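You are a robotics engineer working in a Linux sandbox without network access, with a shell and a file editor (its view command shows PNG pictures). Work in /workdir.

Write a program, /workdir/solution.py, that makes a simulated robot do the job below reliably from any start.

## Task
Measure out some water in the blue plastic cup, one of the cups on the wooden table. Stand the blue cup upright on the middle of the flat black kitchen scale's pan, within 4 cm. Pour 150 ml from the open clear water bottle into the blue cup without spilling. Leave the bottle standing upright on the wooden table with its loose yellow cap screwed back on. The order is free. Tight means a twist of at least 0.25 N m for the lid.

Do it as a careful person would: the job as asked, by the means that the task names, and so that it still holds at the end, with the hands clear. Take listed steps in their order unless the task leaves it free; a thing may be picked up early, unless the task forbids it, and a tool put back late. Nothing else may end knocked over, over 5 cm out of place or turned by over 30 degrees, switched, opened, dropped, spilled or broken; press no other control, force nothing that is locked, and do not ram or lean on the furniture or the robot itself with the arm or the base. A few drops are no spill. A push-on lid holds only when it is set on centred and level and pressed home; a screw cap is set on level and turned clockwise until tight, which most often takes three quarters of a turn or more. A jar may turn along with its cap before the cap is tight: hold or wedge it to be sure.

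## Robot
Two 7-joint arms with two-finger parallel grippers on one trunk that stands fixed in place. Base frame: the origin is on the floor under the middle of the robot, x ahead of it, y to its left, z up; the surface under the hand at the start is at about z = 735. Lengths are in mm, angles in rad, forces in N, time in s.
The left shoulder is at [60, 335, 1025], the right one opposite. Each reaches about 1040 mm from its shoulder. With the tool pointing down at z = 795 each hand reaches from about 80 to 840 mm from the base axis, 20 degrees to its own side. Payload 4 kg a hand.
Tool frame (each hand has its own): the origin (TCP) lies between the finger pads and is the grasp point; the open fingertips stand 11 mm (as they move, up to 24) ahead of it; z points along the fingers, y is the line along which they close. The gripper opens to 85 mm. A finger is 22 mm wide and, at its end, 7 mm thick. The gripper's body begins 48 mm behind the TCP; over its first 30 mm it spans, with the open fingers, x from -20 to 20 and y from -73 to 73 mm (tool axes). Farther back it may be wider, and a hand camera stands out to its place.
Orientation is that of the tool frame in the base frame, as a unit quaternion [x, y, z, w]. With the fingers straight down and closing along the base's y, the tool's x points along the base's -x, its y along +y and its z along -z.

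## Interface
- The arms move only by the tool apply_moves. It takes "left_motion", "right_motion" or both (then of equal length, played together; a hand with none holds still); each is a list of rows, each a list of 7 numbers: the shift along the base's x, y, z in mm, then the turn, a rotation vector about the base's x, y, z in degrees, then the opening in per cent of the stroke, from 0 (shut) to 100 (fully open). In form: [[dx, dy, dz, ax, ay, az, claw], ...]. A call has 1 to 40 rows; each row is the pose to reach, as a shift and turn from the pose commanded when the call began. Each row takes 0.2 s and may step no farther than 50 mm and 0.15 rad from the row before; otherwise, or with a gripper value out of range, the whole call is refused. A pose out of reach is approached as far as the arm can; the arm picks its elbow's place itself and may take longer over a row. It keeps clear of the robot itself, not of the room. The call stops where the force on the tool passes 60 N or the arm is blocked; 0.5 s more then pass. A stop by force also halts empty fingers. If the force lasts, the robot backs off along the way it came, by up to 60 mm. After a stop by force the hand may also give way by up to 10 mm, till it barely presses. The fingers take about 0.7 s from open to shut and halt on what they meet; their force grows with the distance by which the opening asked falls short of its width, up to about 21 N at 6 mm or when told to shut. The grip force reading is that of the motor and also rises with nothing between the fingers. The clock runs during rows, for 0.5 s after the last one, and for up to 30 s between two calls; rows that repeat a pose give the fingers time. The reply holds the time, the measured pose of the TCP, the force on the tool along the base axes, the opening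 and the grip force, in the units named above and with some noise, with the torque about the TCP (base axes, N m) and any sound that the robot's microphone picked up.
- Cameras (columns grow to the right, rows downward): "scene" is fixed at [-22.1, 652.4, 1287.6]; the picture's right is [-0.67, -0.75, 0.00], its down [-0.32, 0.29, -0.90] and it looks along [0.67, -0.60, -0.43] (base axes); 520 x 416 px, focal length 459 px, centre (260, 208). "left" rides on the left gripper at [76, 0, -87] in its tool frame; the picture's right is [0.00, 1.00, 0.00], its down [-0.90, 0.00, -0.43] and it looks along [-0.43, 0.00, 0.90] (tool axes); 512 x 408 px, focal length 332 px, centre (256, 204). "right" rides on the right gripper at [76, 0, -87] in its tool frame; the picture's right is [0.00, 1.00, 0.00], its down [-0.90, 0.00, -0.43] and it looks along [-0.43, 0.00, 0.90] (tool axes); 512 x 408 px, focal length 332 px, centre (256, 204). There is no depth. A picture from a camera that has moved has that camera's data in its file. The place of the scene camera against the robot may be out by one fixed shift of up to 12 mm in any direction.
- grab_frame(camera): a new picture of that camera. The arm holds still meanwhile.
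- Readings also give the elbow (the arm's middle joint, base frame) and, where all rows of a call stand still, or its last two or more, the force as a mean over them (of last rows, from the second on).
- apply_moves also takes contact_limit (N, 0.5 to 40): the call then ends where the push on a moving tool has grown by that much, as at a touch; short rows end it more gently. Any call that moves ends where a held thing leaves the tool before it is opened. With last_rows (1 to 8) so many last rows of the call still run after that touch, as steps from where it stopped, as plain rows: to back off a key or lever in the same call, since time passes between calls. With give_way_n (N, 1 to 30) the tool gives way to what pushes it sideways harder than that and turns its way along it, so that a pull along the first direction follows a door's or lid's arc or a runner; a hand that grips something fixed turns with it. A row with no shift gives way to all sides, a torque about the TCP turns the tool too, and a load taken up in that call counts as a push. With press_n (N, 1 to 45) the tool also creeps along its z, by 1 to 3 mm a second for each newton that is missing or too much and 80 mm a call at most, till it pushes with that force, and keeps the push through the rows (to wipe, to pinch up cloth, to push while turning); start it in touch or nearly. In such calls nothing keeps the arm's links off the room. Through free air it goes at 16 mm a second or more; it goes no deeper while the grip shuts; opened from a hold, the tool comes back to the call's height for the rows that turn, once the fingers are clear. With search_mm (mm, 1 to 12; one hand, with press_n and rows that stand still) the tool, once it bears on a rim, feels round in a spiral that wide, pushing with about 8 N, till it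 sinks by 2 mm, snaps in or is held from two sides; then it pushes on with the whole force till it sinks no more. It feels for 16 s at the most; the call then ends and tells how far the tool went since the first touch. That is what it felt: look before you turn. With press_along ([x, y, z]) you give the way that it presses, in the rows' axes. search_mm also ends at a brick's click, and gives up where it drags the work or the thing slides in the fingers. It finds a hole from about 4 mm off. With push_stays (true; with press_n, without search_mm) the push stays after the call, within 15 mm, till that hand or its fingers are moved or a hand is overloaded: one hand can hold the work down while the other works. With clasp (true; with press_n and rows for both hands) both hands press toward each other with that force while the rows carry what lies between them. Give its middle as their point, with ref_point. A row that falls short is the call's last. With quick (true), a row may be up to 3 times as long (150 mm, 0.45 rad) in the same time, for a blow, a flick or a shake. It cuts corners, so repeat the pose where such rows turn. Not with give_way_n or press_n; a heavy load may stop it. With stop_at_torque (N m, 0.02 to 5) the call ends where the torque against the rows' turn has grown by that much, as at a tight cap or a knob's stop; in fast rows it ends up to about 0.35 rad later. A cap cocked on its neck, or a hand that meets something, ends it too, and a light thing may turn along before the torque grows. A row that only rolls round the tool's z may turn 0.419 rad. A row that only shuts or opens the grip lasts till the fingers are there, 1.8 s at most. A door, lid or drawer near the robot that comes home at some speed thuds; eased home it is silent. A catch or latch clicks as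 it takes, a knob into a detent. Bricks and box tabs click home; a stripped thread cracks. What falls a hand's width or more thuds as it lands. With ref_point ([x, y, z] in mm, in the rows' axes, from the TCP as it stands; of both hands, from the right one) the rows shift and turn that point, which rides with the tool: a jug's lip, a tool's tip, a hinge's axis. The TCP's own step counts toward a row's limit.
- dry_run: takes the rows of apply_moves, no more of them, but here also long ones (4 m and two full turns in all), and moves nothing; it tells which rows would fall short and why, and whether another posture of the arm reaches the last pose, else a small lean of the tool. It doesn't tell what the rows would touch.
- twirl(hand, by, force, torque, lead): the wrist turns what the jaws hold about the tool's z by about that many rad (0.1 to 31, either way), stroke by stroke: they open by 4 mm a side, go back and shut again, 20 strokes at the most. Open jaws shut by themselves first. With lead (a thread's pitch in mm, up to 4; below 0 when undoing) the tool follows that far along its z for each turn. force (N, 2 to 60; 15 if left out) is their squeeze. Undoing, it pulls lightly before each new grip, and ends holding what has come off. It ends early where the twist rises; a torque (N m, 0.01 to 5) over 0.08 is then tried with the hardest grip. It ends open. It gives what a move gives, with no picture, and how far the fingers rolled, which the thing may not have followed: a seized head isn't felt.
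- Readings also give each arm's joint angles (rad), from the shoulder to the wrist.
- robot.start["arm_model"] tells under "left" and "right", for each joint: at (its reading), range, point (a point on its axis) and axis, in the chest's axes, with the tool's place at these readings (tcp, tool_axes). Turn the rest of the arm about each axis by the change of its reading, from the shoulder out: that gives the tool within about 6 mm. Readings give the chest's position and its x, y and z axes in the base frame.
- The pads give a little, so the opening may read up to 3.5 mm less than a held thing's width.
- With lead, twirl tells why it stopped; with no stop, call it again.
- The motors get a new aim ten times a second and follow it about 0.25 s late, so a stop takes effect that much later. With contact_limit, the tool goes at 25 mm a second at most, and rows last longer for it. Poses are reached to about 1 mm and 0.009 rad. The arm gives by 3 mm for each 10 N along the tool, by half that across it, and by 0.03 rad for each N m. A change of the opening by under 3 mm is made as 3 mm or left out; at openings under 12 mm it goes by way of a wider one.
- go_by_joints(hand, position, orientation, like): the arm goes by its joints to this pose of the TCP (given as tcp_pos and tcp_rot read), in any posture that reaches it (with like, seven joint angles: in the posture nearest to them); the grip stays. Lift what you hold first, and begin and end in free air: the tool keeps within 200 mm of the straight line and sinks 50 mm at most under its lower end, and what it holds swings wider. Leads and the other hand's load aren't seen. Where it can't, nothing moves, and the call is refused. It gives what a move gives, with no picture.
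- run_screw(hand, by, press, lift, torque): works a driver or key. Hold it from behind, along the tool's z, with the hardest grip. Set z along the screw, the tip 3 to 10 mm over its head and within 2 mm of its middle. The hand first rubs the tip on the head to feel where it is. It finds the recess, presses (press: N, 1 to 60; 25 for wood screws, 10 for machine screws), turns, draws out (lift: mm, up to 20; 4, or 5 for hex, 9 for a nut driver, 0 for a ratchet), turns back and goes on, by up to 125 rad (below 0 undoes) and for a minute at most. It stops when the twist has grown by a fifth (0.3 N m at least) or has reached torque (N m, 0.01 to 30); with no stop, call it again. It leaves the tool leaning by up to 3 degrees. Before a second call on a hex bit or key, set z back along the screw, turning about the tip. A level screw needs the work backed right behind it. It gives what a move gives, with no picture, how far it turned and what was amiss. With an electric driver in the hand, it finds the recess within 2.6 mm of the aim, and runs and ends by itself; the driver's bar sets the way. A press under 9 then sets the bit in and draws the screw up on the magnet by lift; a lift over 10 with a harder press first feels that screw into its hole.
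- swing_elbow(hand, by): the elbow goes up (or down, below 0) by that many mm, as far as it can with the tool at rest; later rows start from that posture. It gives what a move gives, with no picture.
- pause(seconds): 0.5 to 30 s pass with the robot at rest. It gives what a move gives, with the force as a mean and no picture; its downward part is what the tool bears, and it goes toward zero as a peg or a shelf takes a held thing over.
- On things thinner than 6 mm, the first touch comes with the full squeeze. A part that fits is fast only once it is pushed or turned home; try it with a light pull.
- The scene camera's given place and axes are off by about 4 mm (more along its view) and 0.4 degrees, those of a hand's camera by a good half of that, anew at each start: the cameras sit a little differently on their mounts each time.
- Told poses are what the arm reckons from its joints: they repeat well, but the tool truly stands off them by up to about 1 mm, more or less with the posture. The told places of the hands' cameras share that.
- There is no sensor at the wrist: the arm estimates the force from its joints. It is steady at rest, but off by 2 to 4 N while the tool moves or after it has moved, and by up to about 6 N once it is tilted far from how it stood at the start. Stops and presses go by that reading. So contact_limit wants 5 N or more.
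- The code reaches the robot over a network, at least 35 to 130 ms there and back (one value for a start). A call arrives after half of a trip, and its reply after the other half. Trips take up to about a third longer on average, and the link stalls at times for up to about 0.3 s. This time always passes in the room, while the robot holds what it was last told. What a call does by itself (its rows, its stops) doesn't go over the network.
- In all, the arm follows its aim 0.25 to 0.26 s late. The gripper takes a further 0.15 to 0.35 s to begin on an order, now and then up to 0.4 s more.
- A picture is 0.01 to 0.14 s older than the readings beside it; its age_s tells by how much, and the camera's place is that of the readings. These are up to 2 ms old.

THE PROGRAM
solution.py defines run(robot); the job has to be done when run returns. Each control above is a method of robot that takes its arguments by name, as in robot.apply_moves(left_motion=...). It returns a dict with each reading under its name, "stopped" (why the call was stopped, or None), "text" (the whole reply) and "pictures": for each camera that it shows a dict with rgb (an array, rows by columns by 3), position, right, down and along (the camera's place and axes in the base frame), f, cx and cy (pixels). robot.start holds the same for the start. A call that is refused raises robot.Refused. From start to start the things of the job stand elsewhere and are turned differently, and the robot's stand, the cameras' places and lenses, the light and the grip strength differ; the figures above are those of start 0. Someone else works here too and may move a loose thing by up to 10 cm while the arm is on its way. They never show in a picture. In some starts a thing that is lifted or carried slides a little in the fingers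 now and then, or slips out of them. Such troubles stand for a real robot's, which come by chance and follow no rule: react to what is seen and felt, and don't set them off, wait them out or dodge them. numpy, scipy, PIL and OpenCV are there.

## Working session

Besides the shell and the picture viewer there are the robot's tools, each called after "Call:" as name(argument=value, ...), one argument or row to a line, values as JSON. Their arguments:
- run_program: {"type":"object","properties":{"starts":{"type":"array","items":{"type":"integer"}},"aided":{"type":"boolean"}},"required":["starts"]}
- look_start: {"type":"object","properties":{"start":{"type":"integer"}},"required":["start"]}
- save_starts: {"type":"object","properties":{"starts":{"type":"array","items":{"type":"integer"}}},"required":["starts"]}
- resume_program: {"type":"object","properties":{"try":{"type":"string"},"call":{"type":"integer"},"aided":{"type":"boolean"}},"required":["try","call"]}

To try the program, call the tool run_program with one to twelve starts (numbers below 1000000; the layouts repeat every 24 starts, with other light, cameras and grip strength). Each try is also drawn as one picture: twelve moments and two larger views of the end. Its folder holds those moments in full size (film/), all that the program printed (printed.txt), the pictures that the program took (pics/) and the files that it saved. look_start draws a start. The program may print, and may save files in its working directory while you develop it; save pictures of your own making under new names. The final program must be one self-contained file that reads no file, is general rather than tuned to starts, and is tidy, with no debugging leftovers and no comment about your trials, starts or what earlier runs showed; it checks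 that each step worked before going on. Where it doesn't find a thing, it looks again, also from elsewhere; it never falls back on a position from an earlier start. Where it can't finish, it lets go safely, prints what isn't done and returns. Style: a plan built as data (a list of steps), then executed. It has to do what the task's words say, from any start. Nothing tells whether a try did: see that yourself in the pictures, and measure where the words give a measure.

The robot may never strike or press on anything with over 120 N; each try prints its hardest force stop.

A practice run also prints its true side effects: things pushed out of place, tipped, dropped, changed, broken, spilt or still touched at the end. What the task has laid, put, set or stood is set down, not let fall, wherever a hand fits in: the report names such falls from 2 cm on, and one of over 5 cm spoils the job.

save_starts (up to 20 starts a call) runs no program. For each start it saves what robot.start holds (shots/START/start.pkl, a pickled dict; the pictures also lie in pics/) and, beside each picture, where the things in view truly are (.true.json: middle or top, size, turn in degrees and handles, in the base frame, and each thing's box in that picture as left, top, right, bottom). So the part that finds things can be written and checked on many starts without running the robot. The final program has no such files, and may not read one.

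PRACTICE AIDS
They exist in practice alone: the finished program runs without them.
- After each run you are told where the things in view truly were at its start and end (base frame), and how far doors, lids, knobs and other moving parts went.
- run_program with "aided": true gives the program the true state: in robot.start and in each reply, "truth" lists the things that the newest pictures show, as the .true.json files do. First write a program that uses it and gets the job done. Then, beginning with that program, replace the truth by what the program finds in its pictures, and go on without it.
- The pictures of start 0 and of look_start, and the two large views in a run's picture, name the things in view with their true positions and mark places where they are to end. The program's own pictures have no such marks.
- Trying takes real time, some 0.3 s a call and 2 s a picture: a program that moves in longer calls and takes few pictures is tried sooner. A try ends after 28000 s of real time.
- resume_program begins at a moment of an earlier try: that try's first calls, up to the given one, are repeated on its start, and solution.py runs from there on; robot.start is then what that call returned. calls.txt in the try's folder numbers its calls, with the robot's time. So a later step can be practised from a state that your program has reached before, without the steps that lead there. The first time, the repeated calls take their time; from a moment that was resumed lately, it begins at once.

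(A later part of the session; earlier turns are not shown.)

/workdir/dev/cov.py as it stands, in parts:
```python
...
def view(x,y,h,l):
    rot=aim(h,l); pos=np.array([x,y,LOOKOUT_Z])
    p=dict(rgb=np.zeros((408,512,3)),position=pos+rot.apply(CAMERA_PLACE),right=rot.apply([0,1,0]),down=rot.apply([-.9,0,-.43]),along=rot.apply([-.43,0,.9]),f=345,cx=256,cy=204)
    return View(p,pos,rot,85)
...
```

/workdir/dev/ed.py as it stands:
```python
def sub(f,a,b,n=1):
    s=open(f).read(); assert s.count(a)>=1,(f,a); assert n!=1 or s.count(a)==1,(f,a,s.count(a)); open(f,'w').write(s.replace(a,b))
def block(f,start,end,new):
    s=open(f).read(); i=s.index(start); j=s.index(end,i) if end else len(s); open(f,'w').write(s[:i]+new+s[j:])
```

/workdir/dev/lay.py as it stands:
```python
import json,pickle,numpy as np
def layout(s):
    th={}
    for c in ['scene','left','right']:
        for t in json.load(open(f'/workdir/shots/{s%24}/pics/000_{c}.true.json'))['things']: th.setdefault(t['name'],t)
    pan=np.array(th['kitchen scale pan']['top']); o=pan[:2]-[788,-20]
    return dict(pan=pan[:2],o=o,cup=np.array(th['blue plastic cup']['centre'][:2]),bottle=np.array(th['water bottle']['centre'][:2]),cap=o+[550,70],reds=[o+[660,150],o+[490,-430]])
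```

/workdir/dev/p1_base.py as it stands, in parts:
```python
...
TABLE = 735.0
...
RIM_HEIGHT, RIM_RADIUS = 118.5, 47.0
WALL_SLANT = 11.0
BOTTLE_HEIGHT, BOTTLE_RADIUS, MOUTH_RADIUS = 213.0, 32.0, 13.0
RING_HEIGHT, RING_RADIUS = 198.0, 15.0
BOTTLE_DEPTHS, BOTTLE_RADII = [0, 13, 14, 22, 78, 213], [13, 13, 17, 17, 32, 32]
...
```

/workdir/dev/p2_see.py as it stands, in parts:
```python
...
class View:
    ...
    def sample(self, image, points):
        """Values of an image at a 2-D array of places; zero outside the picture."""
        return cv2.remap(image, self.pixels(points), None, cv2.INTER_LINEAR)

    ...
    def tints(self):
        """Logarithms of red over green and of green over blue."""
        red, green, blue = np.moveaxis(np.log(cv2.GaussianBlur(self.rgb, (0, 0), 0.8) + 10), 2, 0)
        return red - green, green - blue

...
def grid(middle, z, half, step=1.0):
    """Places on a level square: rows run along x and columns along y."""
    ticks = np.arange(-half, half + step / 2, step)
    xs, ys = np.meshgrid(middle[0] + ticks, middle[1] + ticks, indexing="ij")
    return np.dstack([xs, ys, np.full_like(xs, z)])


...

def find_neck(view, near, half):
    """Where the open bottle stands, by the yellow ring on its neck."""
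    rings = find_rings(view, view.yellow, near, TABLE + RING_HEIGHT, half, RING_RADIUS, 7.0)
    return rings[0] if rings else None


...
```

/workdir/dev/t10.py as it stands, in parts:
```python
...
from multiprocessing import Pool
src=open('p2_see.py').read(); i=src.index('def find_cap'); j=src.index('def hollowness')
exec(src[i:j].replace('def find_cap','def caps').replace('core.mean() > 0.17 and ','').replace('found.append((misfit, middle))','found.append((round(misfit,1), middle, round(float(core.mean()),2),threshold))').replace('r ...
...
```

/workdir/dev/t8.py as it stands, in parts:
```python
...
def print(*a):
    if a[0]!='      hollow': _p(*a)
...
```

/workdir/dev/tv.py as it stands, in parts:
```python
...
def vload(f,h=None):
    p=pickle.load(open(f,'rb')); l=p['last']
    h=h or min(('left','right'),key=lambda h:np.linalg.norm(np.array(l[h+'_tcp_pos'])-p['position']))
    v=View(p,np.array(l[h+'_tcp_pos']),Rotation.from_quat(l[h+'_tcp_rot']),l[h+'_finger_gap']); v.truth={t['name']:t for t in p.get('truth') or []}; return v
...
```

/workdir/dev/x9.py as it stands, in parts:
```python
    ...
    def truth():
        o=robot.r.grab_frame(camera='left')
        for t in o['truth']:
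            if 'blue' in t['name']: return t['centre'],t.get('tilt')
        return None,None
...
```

View /workdir/dev/g.png

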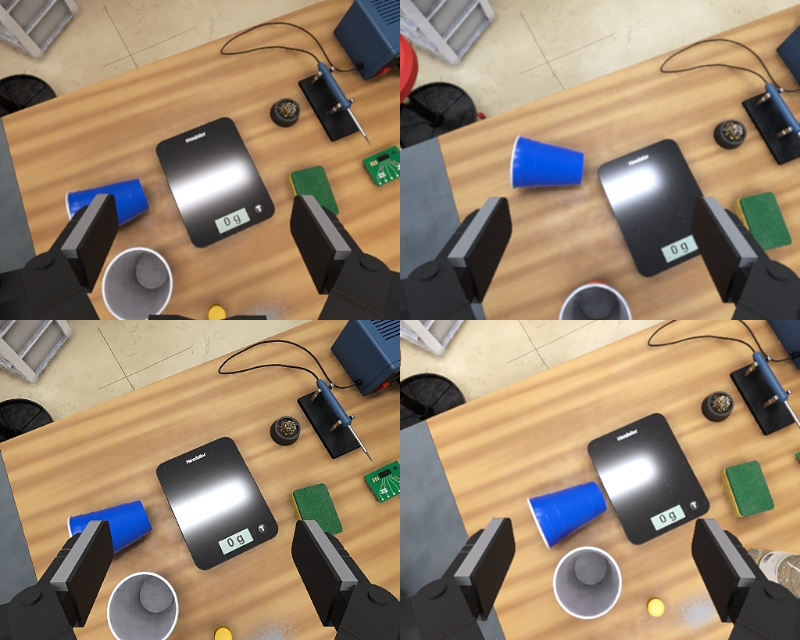

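```bash
cd /workdir/dev; cp p4_job.py p4_v4.txt; cp p2_see.py p2_v4.txt; python3 - <<'E'
from ed import *
sub('p2_see.py','''def find_neck(''','''def find_fallen_cup(view, near, half):
    """The middle of the blue cup as it lies on its side, and the heading of its wider end."""
    places = grid(near, TABLE + LYING_HEIGHT, half + 80, 2.0)
    mask = cv2.morphologyEx((view.sample(view.tints[1], places) < -0.3).astype(np.uint8), cv2.MORPH_OPEN, np.ones((3, 3)))
    for outline in cv2.findContours(mask, cv2.RETR_EXTERNAL, cv2.CHAIN_APPROX_NONE)[0]:
        hull = cv2.convexHull(outline)
        points = places[cv2.fillConvexPoly(np.zeros_like(mask), hull, 1) > 0][:, :2]
        if not 7500 < 4 * len(points) < 11000 or cv2.contourArea(outline) < 0.85 * cv2.contourArea(hull):
            continue
        offsets = points - points.mean(axis=0)
        spreads, axes = np.linalg.eigh(np.cov(offsets.T))
        axis = -axes[:, 1] * np.sign(np.mean((offsets @ axes[:, 1]) ** 3))
        print(4*len(points), np.sqrt(spreads), np.mean((offsets @ axis) ** 3)/spreads[1]**1.5, cv2.contourArea(outline) / cv2.contourArea(hull))
        if np.abs(np.sqrt(spreads) - (23, 33)).max() < 4:
            return points.mean(axis=0) - 3 * axis, np.degrees(np.arctan2(axis[1], axis[0]))
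    return None


def find_neck(''')
sub('p1_base.py','WALL_SLANT = 11.0\n','WALL_SLANT = 11.0\nLYING_HEIGHT, LYING_TILT = 39.0, 81.0\n')
E
cat > t18.py <<'E'
from tv import *
for r in (0,1,2,19):
    f=sorted(glob.glob(f'/workdir/runs/032_start{r}/v*.pkl'))[-1]; v=vload(f); t=v.truth['blue plastic cup']
    print(t['centre'],t['yaw'],find_fallen_cup(v,np.array(t['centre'][:2])+[20,-60],150))
E
python3 t18.py; for r in 0 1 2 19; do tail -n 1 ../runs/032_start$r/calls.txt; done
```

```text
[842.0, 171.0, 774.0] 171.0 None
10528 [23.6 37.1] -0.15030721987690207 0.9683133241487896
[909.0, 91.0, 774.0] 144.0 None
[794.0, 169.0, 774.0] -178.0 None
9468 [22.8 34.9] -0.1667880096805394 0.96875
[722.0, 89.0, 774.0] -165.0 (array([721.3,  84.5]), np.float64(89.99418986529646))
32 57.9 s grab_frame
51 77.0 s grab_frame
38 67.9 s grab_frame
57 88.0 s grab_frame
```

```bash
cd /workdir/dev; ls; cat build.sh; wc -l p1_base.py p2_font.py p2_see.py p3_hand.py p4_job.py; diff p2_v4.txt p2_see.py; diff p4_v4.txt p4_job.py
```

```text
base.py
build.sh
core.py
cov.py
e1.py
e2.py
e3.py
e4.py
e5.py
ed.py
font.txt
g.png
g1.png
glyph.py
glyph2.py
glyph3.py
grid.py
half.py
ink.pkl
kin.py
lay.py
lib3.py
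log.py
m0.png
m1.png
m2.png
m3.png
m4.png
m5.png
m6.png
m7.png
mkres.py
mkx.py
mont.py
p1_base.py
p2_font.py
p2_see.py
p2_v3.txt
p2_v4.txt
p3_hand.py
p4_job.py
p4_old.txt
p4_v2.txt
p4_v3.txt
p4_v4.txt
parts.py
s3.sh
show.py
sim1.py
sim2.py
sim3.py
summ.py
summ2.py
t10.py
t11.py
t12.py
t13.py
t14.py
t15.py
t16.py
t17.py
t18.py
t2.py
t3.py
t4.py
t5.py
t6.py
t7.py
t8.py
t9.py
tv.py
vis0.py
vol.py
x1.py
x2.py
x3.py
x4.py
x5.py
x6.py
x7.py
x8.py
x9.py
z.py
#!/bin/bash
cd /workdir/dev
python3 parts.py $1 && python3 -m py_compile ../solution.py && wc -l ../solution.py
rm -rf ../__pycache__
  129 p1_base.py
   30 p2_font.py
  308 p2_see.py
  133 p3_hand.py
  864 p4_job.py
 1464 total
160a161,178
> def find_fallen_cup(view, near, half):
>     """The middle of the blue cup as it lies on its side, and the heading of its wider end."""
>     places = grid(near, TABLE + LYING_HEIGHT, half + 80, 2.0)
>     mask = cv2.morphologyEx((view.sample(view.tints[1], places) < -0.3).astype(np.uint8), cv2.MORPH_OPEN, np.ones((3, 3)))
>     for outline in cv2.findContours(mask, cv2.RETR_EXTERNAL, cv2.CHAIN_APPROX_NONE)[0]:
>         hull = cv2.convexHull(outline)
>         points = places[cv2.fillConvexPoly(np.zeros_like(mask), hull, 1) > 0][:, :2]
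>         if not 7500 < 4 * len(points) < 11000 or cv2.contourArea(outline) < 0.85 * cv2.contourArea(hull):
>             continue
>         offsets = points - points.mean(axis=0)
>         spreads, axes = np.linalg.eigh(np.cov(offsets.T))
>         axis = -axes[:, 1] * np.sign(np.mean((offsets @ axes[:, 1]) ** 3))
>         print(4*len(points), np.sqrt(spreads), np.mean((offsets @ axis) ** 3)/spreads[1]**1.5, cv2.contourArea(outline) / cv2.contourArea(hull))
>         if np.abs(np.sqrt(spreads) - (23, 33)).max() < 4:
>             return points.mean(axis=0) - 3 * axis, np.degrees(np.arctan2(axis[1], axis[0]))
>     return None
> 
> 
```

```bash
cd /workdir/dev; cat p1_base.py p3_hand.py
```

```text
"""Stand the blue cup on the kitchen scale, pour 150 ml into it and cap the bottle again.

The left hand carries the cup, reads the scale and screws the cap on; the right hand
works the bottle. Lengths are in mm and angles in degrees, in the base frame.
"""
import re
from collections import namedtuple
from contextlib import suppress
from functools import cached_property, lru_cache

import cv2
import numpy as np
from scipy.spatial.transform import Rotation

# ---------------------------------------------------------------- the job and its things

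WANTED_G = 150
SHORTFALL_G, LEEWAY_G = 4, 10
CAP_TORQUE, LEAST_TORQUE = 0.45, 0.3

TABLE = 735.0
PAN = TABLE + 18
PANEL_SIZE = (60.0, 24.5)
PANEL_TO_PAN = np.array([104.0, 0.0])
PAN_TO_SCALE, SCALE_SIZE = np.array([-18.0, 0.0]), np.array([184.0, 146.0])
CUP_HEIGHT, CUP_RADIUS, CUP_FOOT_RADIUS = 120.0, 48.5, 30.0
RIM_HEIGHT, RIM_RADIUS = 118.5, 47.0
WALL_SLANT = 11.0
LYING_HEIGHT, LYING_TILT = 39.0, 81.0
BOTTLE_HEIGHT, BOTTLE_RADIUS, MOUTH_RADIUS = 213.0, 32.0, 13.0
RING_HEIGHT, RING_RADIUS = 198.0, 15.0
BOTTLE_DEPTHS, BOTTLE_RADII = [0, 13, 14, 22, 78, 213], [13, 13, 17, 17, 32, 32]
CAP_HEIGHT, CAP_RADIUS, THREAD_PITCH = 13.0, 16.0, 3.0

# ---------------------------------------------------------------- the robot

SHOULDER = {"left": np.array([60.0, 335.0, 1025.0]), "right": np.array([60.0, -335.0, 1025.0])}
WRIST_LENGTH = 310.0
STRETCHES, STRAINS = [200, 255, 330, 712, 725, 925], [300, 22, 0, 0, 13, 1000]
FULL_OPENING = 85.0
CAMERA_PLACE, CAMERA_SIGHT = np.array([76.0, 0.0, -87.0]), np.array([-0.43, 0.0, 0.90])
UP = np.array([0.0, 0.0, 1.0])

# Balls (x, y, z, radius in tool axes) that cover a hand with its cameras and wrist.
HAND_BALLS = np.array([
    [0, -55, -55, 22], [0, 55, -55, 22], [0, 0, -70, 25], [0, 0, -110, 42], [0, 0, -155, 48],
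    [0, 0, -205, 48], [0, 0, -255, 48], [0, 0, -310, 55], [80, 0, -97, 32],
    [62, -25, -165, 30], [62, 25, -165, 30]], float)


class Trouble(Exception):
    """A step did not work. It may name the action from which to begin again."""

    def __init__(self, reason, fallback=None):
        super().__init__(reason)
        self.fallback = fallback


# ---------------------------------------------------------------- geometry

def at(xy, z):
    return np.array([xy[0], xy[1], z], float)


def apart(a, b):
    """Distance between two places as seen from above."""
    return float(np.hypot(a[0] - b[0], a[1] - b[1]))


def level(heading):
    return np.array([np.cos(np.radians(heading)), np.sin(np.radians(heading)), 0.0])


def bearing(hand, place):
    """Heading from a shoulder to a place."""
    dx, dy = np.asarray(place)[:2] - SHOULDER[hand][:2]
    return float(np.degrees(np.arctan2(dy, dx)))


def turn(axis, degrees):
    return Rotation.from_rotvec(np.asarray(axis) * np.radians(degrees))


def aim(heading, lean):
    """Tool leaning from straight down toward a heading, its camera on the upper side."""
    return Rotation.from_euler("ZYZ", [heading, 180 - lean, 180], degrees=True)


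def halfway(first, second):
    return Rotation.from_rotvec((second * first.inv()).as_rotvec() / 2) * first


def strain(hand, pos, rot):
    """How badly a pose folds or stretches the arm, by the wrist's distance from the shoulder."""
    return np.interp(np.linalg.norm(pos - WRIST_LENGTH * rot.apply(UP) - SHOULDER[hand]), STRETCHES, STRAINS)


def hand_balls(pos, rot, gap):
    fingers = [[0, side * (gap / 2 + out), z, r] for side in (-1, 1)
               for out, z, r in ((4, 10, 11), (10, -22, 16))]
    balls = np.vstack([HAND_BALLS, fingers])
    return np.column_stack([pos + rot.apply(balls[:, :3]), balls[:, 3]])


def room(pos, rot, gap, posts):
    """Least clearance between a hand and upright posts, each given as x, y, top, radius."""
    if not len(posts):
        return np.inf
    balls, posts = hand_balls(pos, rot, gap)[:, None], np.asarray(posts, float)[None]
    aside = np.linalg.norm(balls[..., :2] - posts[..., :2], axis=-1) - posts[..., 3]
    above = balls[..., 2] - posts[..., 2]
    return float((np.hypot(np.maximum(aside, 0), np.maximum(above, 0)) - balls[..., 3]).min())


def detour(start, goal, posts, width):
    """A point to pass on the way, so that a thing of this radius keeps off the posts."""
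    start, goal = np.asarray(start)[:2], np.asarray(goal)[:2]
    offsets = np.mgrid[-240:241:20, -240:241:20].reshape(2, -1).T
    vias = (start + goal) / 2 + offsets
    share = np.linspace(0, 1, 25)[:, None, None]
    path = np.concatenate([start + share * (vias - start), goal + share * (vias - goal)])
    cost = (np.linalg.norm(vias - start, axis=1) + np.linalg.norm(vias - goal, axis=1)
            + 0.05 * np.linalg.norm(offsets, axis=1))
    for post in posts:
        wanted = min(post[3] + width, apart(post, start), apart(post, goal))
        nearest = np.linalg.norm(path - np.asarray(post[:2]), axis=-1).min(axis=0)
        cost += 30 * np.maximum(wanted - nearest, 0)
    return vias[cost.argmin()]



# ---------------------------------------------------------------- moving

def glide(start, goal, step=40.0, swing=7.0):
    """Poses of a straight move that starts and ends gently, at most so many mm and degrees apart."""
    shift, twist = goal[0] - start[0], (goal[1] * start[1].inv()).as_rotvec()
    rows = 1.5 * max(np.linalg.norm(shift) / step, np.degrees(np.linalg.norm(twist)) / swing)
    share = np.linspace(0, 1, max(int(np.ceil(rows)), 1) + 1)[1:]
    return [(start[0] + part * shift, Rotation.from_rotvec(part * twist) * start[1])
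            for part in share ** 2 * (3 - 2 * share)]


def route(poses, step=40.0, swing=7.0):
    return [pose for start, goal in zip(poses, poses[1:]) for pose in glide(start, goal, step, swing)]


class Link:
    """The robot with its newest readings."""

    def __init__(self, robot):
        self.robot, self.readings = robot, robot.start

    def call(self, control, **arguments):
        try:
            reply = getattr(self.robot, control)(**arguments)
        except self.robot.Refused as refusal:
            raise Trouble(f"{control} was refused: {refusal}") from refusal
        if "left_tcp_pos" in reply:
            self.readings = reply
        return reply


class Hand:
    """One arm with its gripper and its camera."""

    def __init__(self, link, name):
        self.link, self.name = link, name
        self.opening = FULL_OPENING
        self.rest = None  # the pose in which what it holds would stand on something

    @property
    def pos(self):
        return np.array(self.link.readings[f"{self.name}_tcp_pos"], float)

    @property
    def rot(self):
        return Rotation.from_quat(self.link.readings[f"{self.name}_tcp_rot"])

    @property
    def pose(self):
        return self.pos, self.rot

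    @property
    def gap(self):
        return self.link.readings[f"{self.name}_finger_gap"]

    def holds(self, widths):
        return self.opening == 0 and widths[0] < self.gap < widths[1]

    def posts(self):
        return [(x, y, z + radius, radius) for x, y, z, radius in hand_balls(*self.pose, self.gap)]

    def look(self):
        picture = self.link.call("grab_frame", camera=self.name)["pictures"][self.name]
        return View(picture, *self.pose, self.gap)

    def motion(self, poses):
        """Poses as the rows of a call."""
        here, undo, claw = self.pos, self.rot.inv(), 100 * self.opening / FULL_OPENING
        rows = [[*(pos - here), *(rot * undo).as_rotvec(degrees=True), claw] for pos, rot in poses]
        return {f"{self.name}_motion": np.array(rows).tolist()}

    def reaches(self, poses):
        return not self.link.call("dry_run", **self.motion(poses)).get(f"{self.name} hand would fall short")

    def play(self, poses, **options):
        """Run through poses, one to a row. Tells why the robot stopped, if it did."""
        for first in range(0, len(poses), 40):
            stopped = self.link.call("apply_moves", **self.motion(poses[first:first + 40]), **options)["stopped"]
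            if stopped:
                return stopped
        return None

    def follow(self, poses, slack=8.0):
        stopped = self.play(poses)
        if stopped:
            raise Trouble(stopped)
        if np.linalg.norm(self.pos - poses[-1][0]) > slack:
            raise Trouble(f"the {self.name} hand fell short of its aim")

    def move(self, pos, rot=None, step=40.0, slack=8.0):
        self.follow(glide(self.pose, (pos, self.rot if rot is None else rot), step), slack)

    def travel(self, pos, rot, posts, slack=8.0):
        """Move to a pose by the lowest way that keeps the hand off the posts."""
        def least_room(poses):
            return min(room(*pose, self.opening, posts) for pose in poses)

        wanted = min(30.0, least_room([self.pose, (pos, rot)]) - 2)
        ways = [[self.pose, (pos, rot)]]
        for z in (max(self.pos[2], pos[2]), TABLE + 290, TABLE + 350):
            ways.append([self.pose, (at(self.pos, max(z, self.pos[2])), self.rot),
                         (at(pos, max(z, pos[2])), rot), (pos, rot)])
        routes = [route(way) for way in ways]
        self.follow(max(routes, key=lambda poses: min(least_room(poses), wanted)), slack)

    def grip(self, opening):
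        self.opening = opening
        self.play([self.pose] * 2)

    def lower(self, z):
        """Go down slowly to a height, or until something bears. Tells whether it did."""
        start = self.pos
        rows = int(np.ceil(max(start[2] - z, 1) / 4))
        poses = [(at(start, height), self.rot) for height in np.linspace(start[2], z, rows + 1)[1:]]
        return self.play(poses, contact_limit=6) is not None

    def set_down(self, z, beyond):
        """Lower what is held to where it should bear. A touch well above that has to come twice."""
        for _ in range(4):
            before = self.pos[2]
            if not self.lower(z - beyond):
                return False
            if self.pos[2] < z + 12 or self.pos[2] > before - 2:
                break
        return True

    def take_posture(self, pos, rot, joints):
        self.link.call("go_by_joints", hand=self.name, position=list(pos),
                       orientation=rot.as_quat().tolist(), like=joints)
        if np.linalg.norm(self.pos - pos) > 20:
            raise Trouble(f"the {self.name} arm did not reach its working posture")
```

```bash
cd /workdir/dev; sed -n 1,420p p4_job.py
```

```text
# ---------------------------------------------------------------- what is known of the scene

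LOOKOUT_Z = TABLE + 390
SIDE_STEP = np.array([330.0, 230.0, 1170.0])
POSTURES = {
    "right": ((500.0, -220.0, 1080.0), aim(50, 55), [-1.39, 0.68, -1.69, 2.09, 0.08, 0.37, 0.77]),
    "left": ((500.0, 120.0, 1130.0), aim(-20, 30), [0.45, 0.2, 0.0, 1.6, 0.0, 0.8, 0.0]),
}
RIGHT_PARK = np.array([510.0, -335.0, LOOKOUT_Z]), aim(45, 30)
# Hand, x, y, heading and lean. Those after the first few serve only while something is missing.
LOOKOUTS = [
    ("left", 500, 120, -20, 30), ("right", 510, -335, 45, 30), ("left", 560, -30, -30, 35),
    ("left", 620, 130, -5, 45), ("left", 400, -70, -45, 15), ("left", 500, 130, -25, 5),
    ("right", 540, -190, 62, 62), ("right", 440, -250, 20, 15), ("right", 560, -330, 20, 45),
    ("left", 560, -20, 25, 50), ("left", 720, 60, 0, 50), ("left", 700, 230, -40, 45),
    ("left", 680, 250, 5, 30)]
USUAL_LOOKOUTS = 4
TABLE_MAP = grid((650, -100), TABLE, 400, 5.0)


class Job:
    """The two hands and what they have found out."""

    def __init__(self, robot):
        self.link = Link(robot)
        self.left, self.right = Hand(self.link, "left"), Hand(self.link, "right")
        self.cup = self.bottle = self.cap = self.panel = None
        self.other_cups = []
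        self.bare = np.zeros(TABLE_MAP.shape[:2], bool)
        self.pan_stages = self.watch_pose = self.empty_grams = None
        self.camera_error = None  # of the left camera, in tool axes
        self.cap_on_neck = False
        self.poured = 0
        self.tilt = 0.0  # of the bottle
        self.brink = DRY_TILT  # the tilt up to which the water has been poured off

    @property
    def pan(self):
        return pan_middle(self.panel)

    def ground(self, xy):
        """The height of what a thing stands on here."""
        local = turn(UP, -self.panel.heading).apply(at(xy - self.pan, 0))[:2] - PAN_TO_SCALE
        return PAN if all(np.abs(local) < SCALE_SIZE / 2) else TABLE

    def is_bare(self, xy):
        return self.bare.flat[distances(xy).argmin()]

    def posts(self, cup=True, bottle=True):
        """The tall things on the table, each as x, y, top, radius."""
        posts = [(*xy, TABLE + CUP_HEIGHT, CUP_RADIUS) for xy in self.other_cups]
        if cup and self.cup is not None:
            posts.append((*self.cup, PAN + CUP_HEIGHT, CUP_RADIUS))
        if bottle and self.bottle is not None:
            posts += [(*self.bottle, TABLE + 165, BOTTLE_RADIUS), (*self.bottle, TABLE + BOTTLE_HEIGHT + 4, 18)]
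        return posts

    def spot_cup(self, view, near, half=150):
        for foot in sorted((TABLE, PAN), key=lambda z: z != self.ground(near)):
            found = [cup.xy for cup in find_cups(view, near, half, foot) if self.ground(cup.xy) == foot
                     and all(apart(cup.xy, other) > 45 for other in self.other_cups)]
            if found:
                return min(found, key=lambda xy: apart(xy, near))
        return None

    def spot_cap(self, view, near, half=140):
        cap = find_cap(view, near, half, self.ground(near))
        if cap is not None and self.ground(cap.xy) != self.ground(near):
            return find_cap(view, cap.xy, 60, self.ground(cap.xy))
        return cap


def distances(xy):
    """How far each place of the table's map is from a place."""
    return np.linalg.norm(TABLE_MAP[..., :2] - np.asarray(xy)[:2], axis=-1)


def free_places(job, liked, shunned):
    """Some places on bare wood within reach of both hands, each with its cost, best first."""
    bare = cv2.morphologyEx(job.bare.astype(np.uint8), cv2.MORPH_CLOSE, np.ones((2, 2)))
    clearance = 5.0 * cv2.distanceTransform(np.pad(bare, 1), cv2.DIST_L2, 5)[1:-1, 1:-1]
    cost = (0.1 * distances(liked) + 10 * np.maximum(50 - clearance, 0)
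            + 3 * np.maximum(distances(SHOULDER["left"]) - 625, 0)
            + 3 * np.maximum(distances(SHOULDER["right"]) - 660, 0))
    cost += 2 * np.maximum(150 - np.min([distances(xy) for xy in shunned], axis=0), 0)
    places = TABLE_MAP[..., :2].reshape(-1, 2)
    return [(cost.flat[index], places[index]) for index in np.argsort(cost, axis=None)[:200:20]]


def placed(stages, xy):
    """The poses of a way in to a thing that stands here."""
    return [(at(xy, 0) + offset, rot) for offset, rot in stages]


def hardship(hand, poses, gap, posts):
    """How badly poses suit an arm: by its reach and by the room that is left round the hand."""
    least_room = min(room(*pose, gap, posts) for pose in poses)
    return max(strain(hand, *pose) for pose in poses) + np.interp(least_room, [-60, 5, 25], [1340, 40, 0])


def overlook(place, swing=0.0):
    """A high pose from which the left camera has a place in the middle of its picture.

    The wrist stays well out, as the elbow may swing to either side once the upper arm stands upright.
    """
    heading = bearing("left", place) + swing
    options = []
    for lean in range(0, 66, 5):
        rot = aim(heading, lean)
        eye, sight = rot.apply(CAMERA_PLACE), rot.apply(CAMERA_SIGHT)
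        pos = place + sight * (LOOKOUT_Z + eye[2] - place[2]) / sight[2] - eye
        cramp = max(460 - apart(pos - WRIST_LENGTH * rot.apply(UP), SHOULDER["left"]), 0)
        options.append((strain("left", pos, rot) + cramp + 0.1 * abs(lean - 40), pos, rot))
    return min(options, key=lambda option: option[0])[1:]


def reset_left_arm(job, xy):
    """Raise the left hand and bring its arm back to the posture with the elbow up, facing a place."""
    left = job.left
    left.opening = FULL_OPENING
    if left.pos[2] < LOOKOUT_Z - 20:
        left.move(at(left.pos, LOOKOUT_Z), aim(bearing("left", left.pos), 40), slack=100)
    joints = [-np.radians(bearing("left", xy)), 0.4, 0.0, 1.4, 0.0, 0.9, 0.0]
    with suppress(Trouble):  # with the other arm in the way, it works on as it stands
        left.take_posture(*overlook(at(xy, TABLE + CUP_HEIGHT)), joints)


def seek(job, what, find, near, z):
    """Look for a thing with the left camera: about its last place, and then all over the table."""
    job.left.opening = FULL_OPENING
    poses = [overlook(at(near, z), swing) for swing in (0, 40, -40)]
    poses += [(at((x, y), LOOKOUT_Z), aim(heading, lean)) for name, x, y, heading, lean in LOOKOUTS if name == "left"]
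    for tries, pose in enumerate(poses):
        job.left.travel(*pose, job.posts(), slack=60)
        found = find(job.left.look(), near, 150 if tries < 3 else 400)
        if found is not None:
            return found
    raise Trouble(f"the {what} is nowhere to be seen")


def close_in(hand, stages, place, locate):
    """Approach a thing stage by stage, each given as an offset from its place and a turn.

    Gives the place last seen and whether the hand has arrived. It backs off if the thing has moved.
    """
    for index, stage in enumerate(stages):
        hand.move(*placed([stage], place)[0], step=25)
        seen = locate(place)
        if seen is None and index == len(stages) - 1:
            break  # the fingers may hide it by now, and their grip will tell
        if seen is None or apart(seen, place) > 12:
            if index:
                hand.follow(route([hand.pose] + placed(stages, place)[index - 1::-1], step=25))
            if seen is None:
                raise Trouble("it was lost from sight on the way in")
            return seen, False
        place = seen
    return place, True


# ---------------------------------------------------------------- getting ready

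def raise_hands(job):
    if job.left.pos[1] > SIDE_STEP[1] + 60 or job.left.pos[0] > SIDE_STEP[0]:
        job.left.move(SIDE_STEP)
    for hand in (job.right, job.left):
        hand.take_posture(*POSTURES[hand.name])


def survey(job):
    """Find the cups, the bottle, the cap and the scale, and map the bare wood."""
    cups, best = [], {}

    def keep(name, value, flaw):
        if value is not None and (name not in best or flaw(value) < best[name][0]):
            best[name] = flaw(value), value

    for count, (name, x, y, heading, lean) in enumerate(LOOKOUTS, 1):
        hand = getattr(job, name)
        hand.move(at((x, y), LOOKOUT_Z), aim(heading, lean), slack=60)
        view = hand.look()
        middle = view.eye[:2] + 0.5 * view.axes[2, :2] * (view.eye[2] - TABLE) / -view.axes[2, 2]
        job.bare |= view.sample(view.wood, TABLE_MAP) > 0.5
        keep("bottle", find_neck(view, middle, 400), lambda xy: apart(xy, view.eye))
        keep("cap", find_cap(view, middle, 400), lambda cap: apart(cap.xy, view.eye))
        keep("panel", find_panel(view, middle, 400), lambda panel: -panel.match)
        for cup in find_cups(view, middle, 480):
            same = [old for old in cups if apart(old.xy, cup.xy) < 45]
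            cups = [old for old in cups if apart(old.xy, cup.xy) >= 45]
            cups.append(Cup(cup.xy, max(each.blueness for each in same + [cup])))
        cups.sort(key=lambda cup: -cup.blueness)
        blue_enough = 0.15 if count < len(LOOKOUTS) else 0.03
        if count >= USUAL_LOOKOUTS and len(best) == 3 and cups and cups[0].blueness > blue_enough:
            job.cup, job.other_cups = cups[0].xy, [cup.xy for cup in cups[1:]]
            job.bottle, job.cap, job.panel = best["bottle"][1], best["cap"][1].xy, best["panel"][1]
            job.right.move(*RIGHT_PARK)
            return
    raise Trouble("not all the things of the job are to be seen")


# ---------------------------------------------------------------- the cup

CUP_GAPS = (3.0, 16.0)
CUP_OPENING = 38.0
CUP_LIFT = 42.0
CUP_SWING = 6.0  # how far the hanging cup's foot swings toward the fingers
GOOD_MATCH = 0.94
# Poses for reading the scale: TCP from the pan's middle, heading and lean.
WATCH_POSES = [((-165, 75, 207), -30, 65), ((-120, 125, 215), -55, 65), ((-190, 55, 270), -15, 60),
               ((-135, 70, 275), -35, 55), ((-200, 130, 220), -35, 75)]


def cup_stages(heading, lean, foot):
    """The way in to a pinch of the rim's right side: one finger inside the cup and one outside."""
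    rot = turn(level(heading), WALL_SLANT + 0.15 * max(lean - 45, 0)) * aim(heading, lean)
    depth = np.interp(lean, [20, 50, 70], [9, 6, 0])
    pinch = 46.5 * level(heading - 90) + (foot + CUP_HEIGHT - depth) * UP
    return [(pinch - back * rot.apply(UP) + up * UP, rot) for back, up in ((50, 70), (15, 32), (0, 0))]


def plan_cup(job):
    """The lean of the hand and its headings at the cup and at the pan."""
    posts = job.posts(cup=False)

    def best_heading(xy, lean, liked, swings):
        options = []
        for swing in swings:
            heading = bearing("left", xy) + liked + swing
            poses = placed(cup_stages(heading, lean, job.ground(xy))[1:], xy)
            options.append((hardship("left", poses, CUP_OPENING, posts) + 0.1 * abs(swing), heading))
        return min(options)

    plans = []
    for lean in range(20, 71, 5):
        taking = best_heading(job.cup, lean, 10, (-10, 0, 10, 20))
        standing = best_heading(job.pan, lean, 0, (-20, -10, 0, 10, 20, 30))
        plans.append((taking[0] + standing[0] + 0.1 * lean, lean, taking[1], standing[1]))
    return min(plans)[1:]


def take_cup(job):
    left = job.left
    clear_hands(job)
    reset_left_arm(job, job.cup)
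    job.cup = seek(job, "blue cup", job.spot_cup, job.cup, TABLE + CUP_HEIGHT)
    for _ in range(4):
        lean, heading, pan_heading = plan_cup(job)
        stages = cup_stages(heading, lean, job.ground(job.cup))
        left.opening = CUP_OPENING
        left.travel(*placed(stages, job.cup)[0], job.posts(), slack=40)
        job.cup, arrived = close_in(left, stages, job.cup, lambda near: job.spot_cup(left.look(), near))
        if arrived:
            break
    else:
        raise Trouble("the blue cup does not stay in one place")
    left.grip(0)
    left.rest = left.pose
    job.pan_stages = cup_stages(pan_heading, lean, PAN)
    if left.holds(CUP_GAPS):
        left.move(at(left.pos, job.pan_stages[-1][0][2] + CUP_LIFT - (PAN - TABLE)), step=15)
    if not left.holds(CUP_GAPS):
        raise Trouble("the fingers do not hold the cup")


def stand_cup(job):
    left = job.left
    (far, rot), (near, _), (down, _) = job.pan_stages
    height = left.pos[2]
    place = at(job.pan, 0) - CUP_SWING * at(down, 0) / np.hypot(*down[:2])
    via = detour(job.cup, job.pan, job.posts(cup=False), CUP_RADIUS + 20)
    grip = (left.pos[:2] - job.cup + down[:2]) / 2
    left.follow(route([left.pose, (at(via + grip, height), halfway(left.rot, rot)),
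                       (at(place + down, height), rot)], step=25))
    job.cup = job.pan
    if not left.holds(CUP_GAPS):
        raise Trouble("the cup has left the fingers")
    left.set_down(down[2], 0.5)
    left.grip(CUP_OPENING)
    left.rest = None
    left.follow(route([left.pose] + [(place + offset, rot) for offset in (near, far)], step=25))


def find_watch_pose(job):
    """Put the left camera where it reads the display well and sees the cup."""
    job.left.opening = FULL_OPENING
    readings = []
    for offset, heading, lean in WATCH_POSES:
        pose = at(job.pan, PAN) + offset, aim(heading, lean)
        job.left.travel(*pose, job.posts(), slack=20)
        panel = find_panel(job.left.look(), job.panel.xy, 130)
        if panel is not None:
            readings.append((panel.match, pose, panel))
            if panel.match > GOOD_MATCH:
                break
    if not readings:
        raise Trouble("the scale's display cannot be read")
    _, job.watch_pose, job.panel = max(readings, key=lambda reading: reading[0])
    job.left.travel(*job.watch_pose, job.posts(), slack=20)


def check_cup(job):
    cup = job.spot_cup(job.left.look(), job.pan)
    if cup is None:
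        raise Trouble("the blue cup is not seen on the scale", take_cup)
    job.cup = cup
    if apart(cup, job.pan) > 28:
        raise Trouble("the blue cup stands too far from the middle of the pan", take_cup)


def weigh(job):
    """The weight on the display as seen from the watch pose, or None."""
    view = job.left.look()
    panel = read_panel(view, job.panel.xy, job.panel.heading)
    if panel.match < job.panel.match - 0.04:
        panel = find_panel(view, job.panel.xy, 40) or panel
    return panel.grams if panel.match > job.panel.match - 0.08 else None


def settled_weight(job):
    """Weigh until the display stands still."""
    last = None
    for tries in range(8):
        grams = weigh(job)
        if grams is not None and last is not None and abs(grams - last) <= 1:
            return grams
        last = grams
        if grams is None and tries % 2:
            find_watch_pose(job)
        job.link.call("pause", seconds=0.5)
    raise Trouble("the scale shows no steady weight")


def weigh_empty_cup(job):
    find_watch_pose(job)
    check_cup(job)
    if job.empty_grams is None:
        job.empty_grams = settled_weight(job)


# ---------------------------------------------------------------- the bottle

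BOTTLE_GAPS = (50.0, 70.0)
GRIP_HEIGHT = 80.0
BOTTLE_LEAN = 70.0
BOTTLE_LIFT = 60.0
POUR_HEADING = 5.0
DRY_TILT, RUNNING_TILT, MOST_TILT = 45.0, 70.0, 112.0
DASH_G = 12


def bottle_stages(heading):
    """The way in to a grip round the bottle's body."""
    return [((TABLE + GRIP_HEIGHT + up) * UP - back * level(heading), aim(heading, BOTTLE_LEAN))
            for back, up in ((78, 180), (74, 130), (68, 85), (60, 45), (42, 14), (2, 0))]


def bottle_headings(job, xy):
    """The right hand's headings for a bottle that stands here, each with its hardship, best first."""
    options = []
    for heading in range(-20, 121, 5):
        poses = placed(bottle_stages(heading)[2:], xy)
        swing = heading - bearing("right", xy)
        options.append((hardship("right", poses, FULL_OPENING, job.posts(bottle=False))
                        + 0.1 * abs(swing) + 3 * max(-10 - swing, 0), heading))
    return sorted(options)


def plan_bottle(job):
    """The best way in to the bottle that the arm can follow."""
    plans = [bottle_stages(heading) for _, heading in bottle_headings(job, job.bottle)[:4]]
    for stages in plans:
        if job.right.reaches(placed(stages, job.bottle)):
            return stages
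    return plans[0]


def take_bottle(job):
    left, right = job.left, job.right
    clear_hands(job)
    reset_left_arm(job, job.bottle)
    job.bottle = seek(job, "bottle", find_neck, job.bottle, TABLE + RING_HEIGHT)
    for _ in range(4):
        stages = plan_bottle(job)
        right.travel(*placed(stages, job.bottle)[0], job.posts(), slack=40)
        job.bottle, arrived = close_in(right, stages, job.bottle, lambda near: find_neck(left.look(), near, 150))
        if arrived:
            break
    else:
        raise Trouble("the bottle does not stay in one place")
    right.grip(0)
    right.rest = right.pose
    job.bare |= distances(job.bottle) < BOTTLE_RADIUS + 8
    if right.holds(BOTTLE_GAPS):
        right.move(right.pos + BOTTLE_LIFT * UP, step=15)
    if not right.holds(BOTTLE_GAPS):
        raise Trouble("the fingers do not hold the bottle")


def check_hold(job):
    """The neck comes into the view of the holding hand's camera only if the bottle slides down."""
    right = job.right
    if not right.holds(BOTTLE_GAPS):
        raise Trouble("the bottle is slipping from the fingers")
    sunk = np.mgrid[-14:23:3, -12:13:2, -76:-20:1.5].reshape(3, -1).T + (RING_HEIGHT - GRIP_HEIGHT) * UP
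    if shows_collar(right.look(), sunk, right.rot * aim(0, BOTTLE_LEAN).inv()):
        raise Trouble("the bottle has slid down in the fingers")


def carry_bottle(job, pos, rot, watchful=True):
    """Carry the bottle in short legs, so that it is not dragged along if it slides down."""
    right = job.right
    via = detour(right.pos, pos, job.posts(bottle=False), BOTTLE_RADIUS + 25)
    midway = at(via, (right.pos[2] + pos[2]) / 2), halfway(right.rot, rot)
    try:
        for pose in route([right.pose, midway, (pos, rot)], step=50, swing=14):
            if watchful:
                check_hold(job)
            right.move(*pose, step=25)
```

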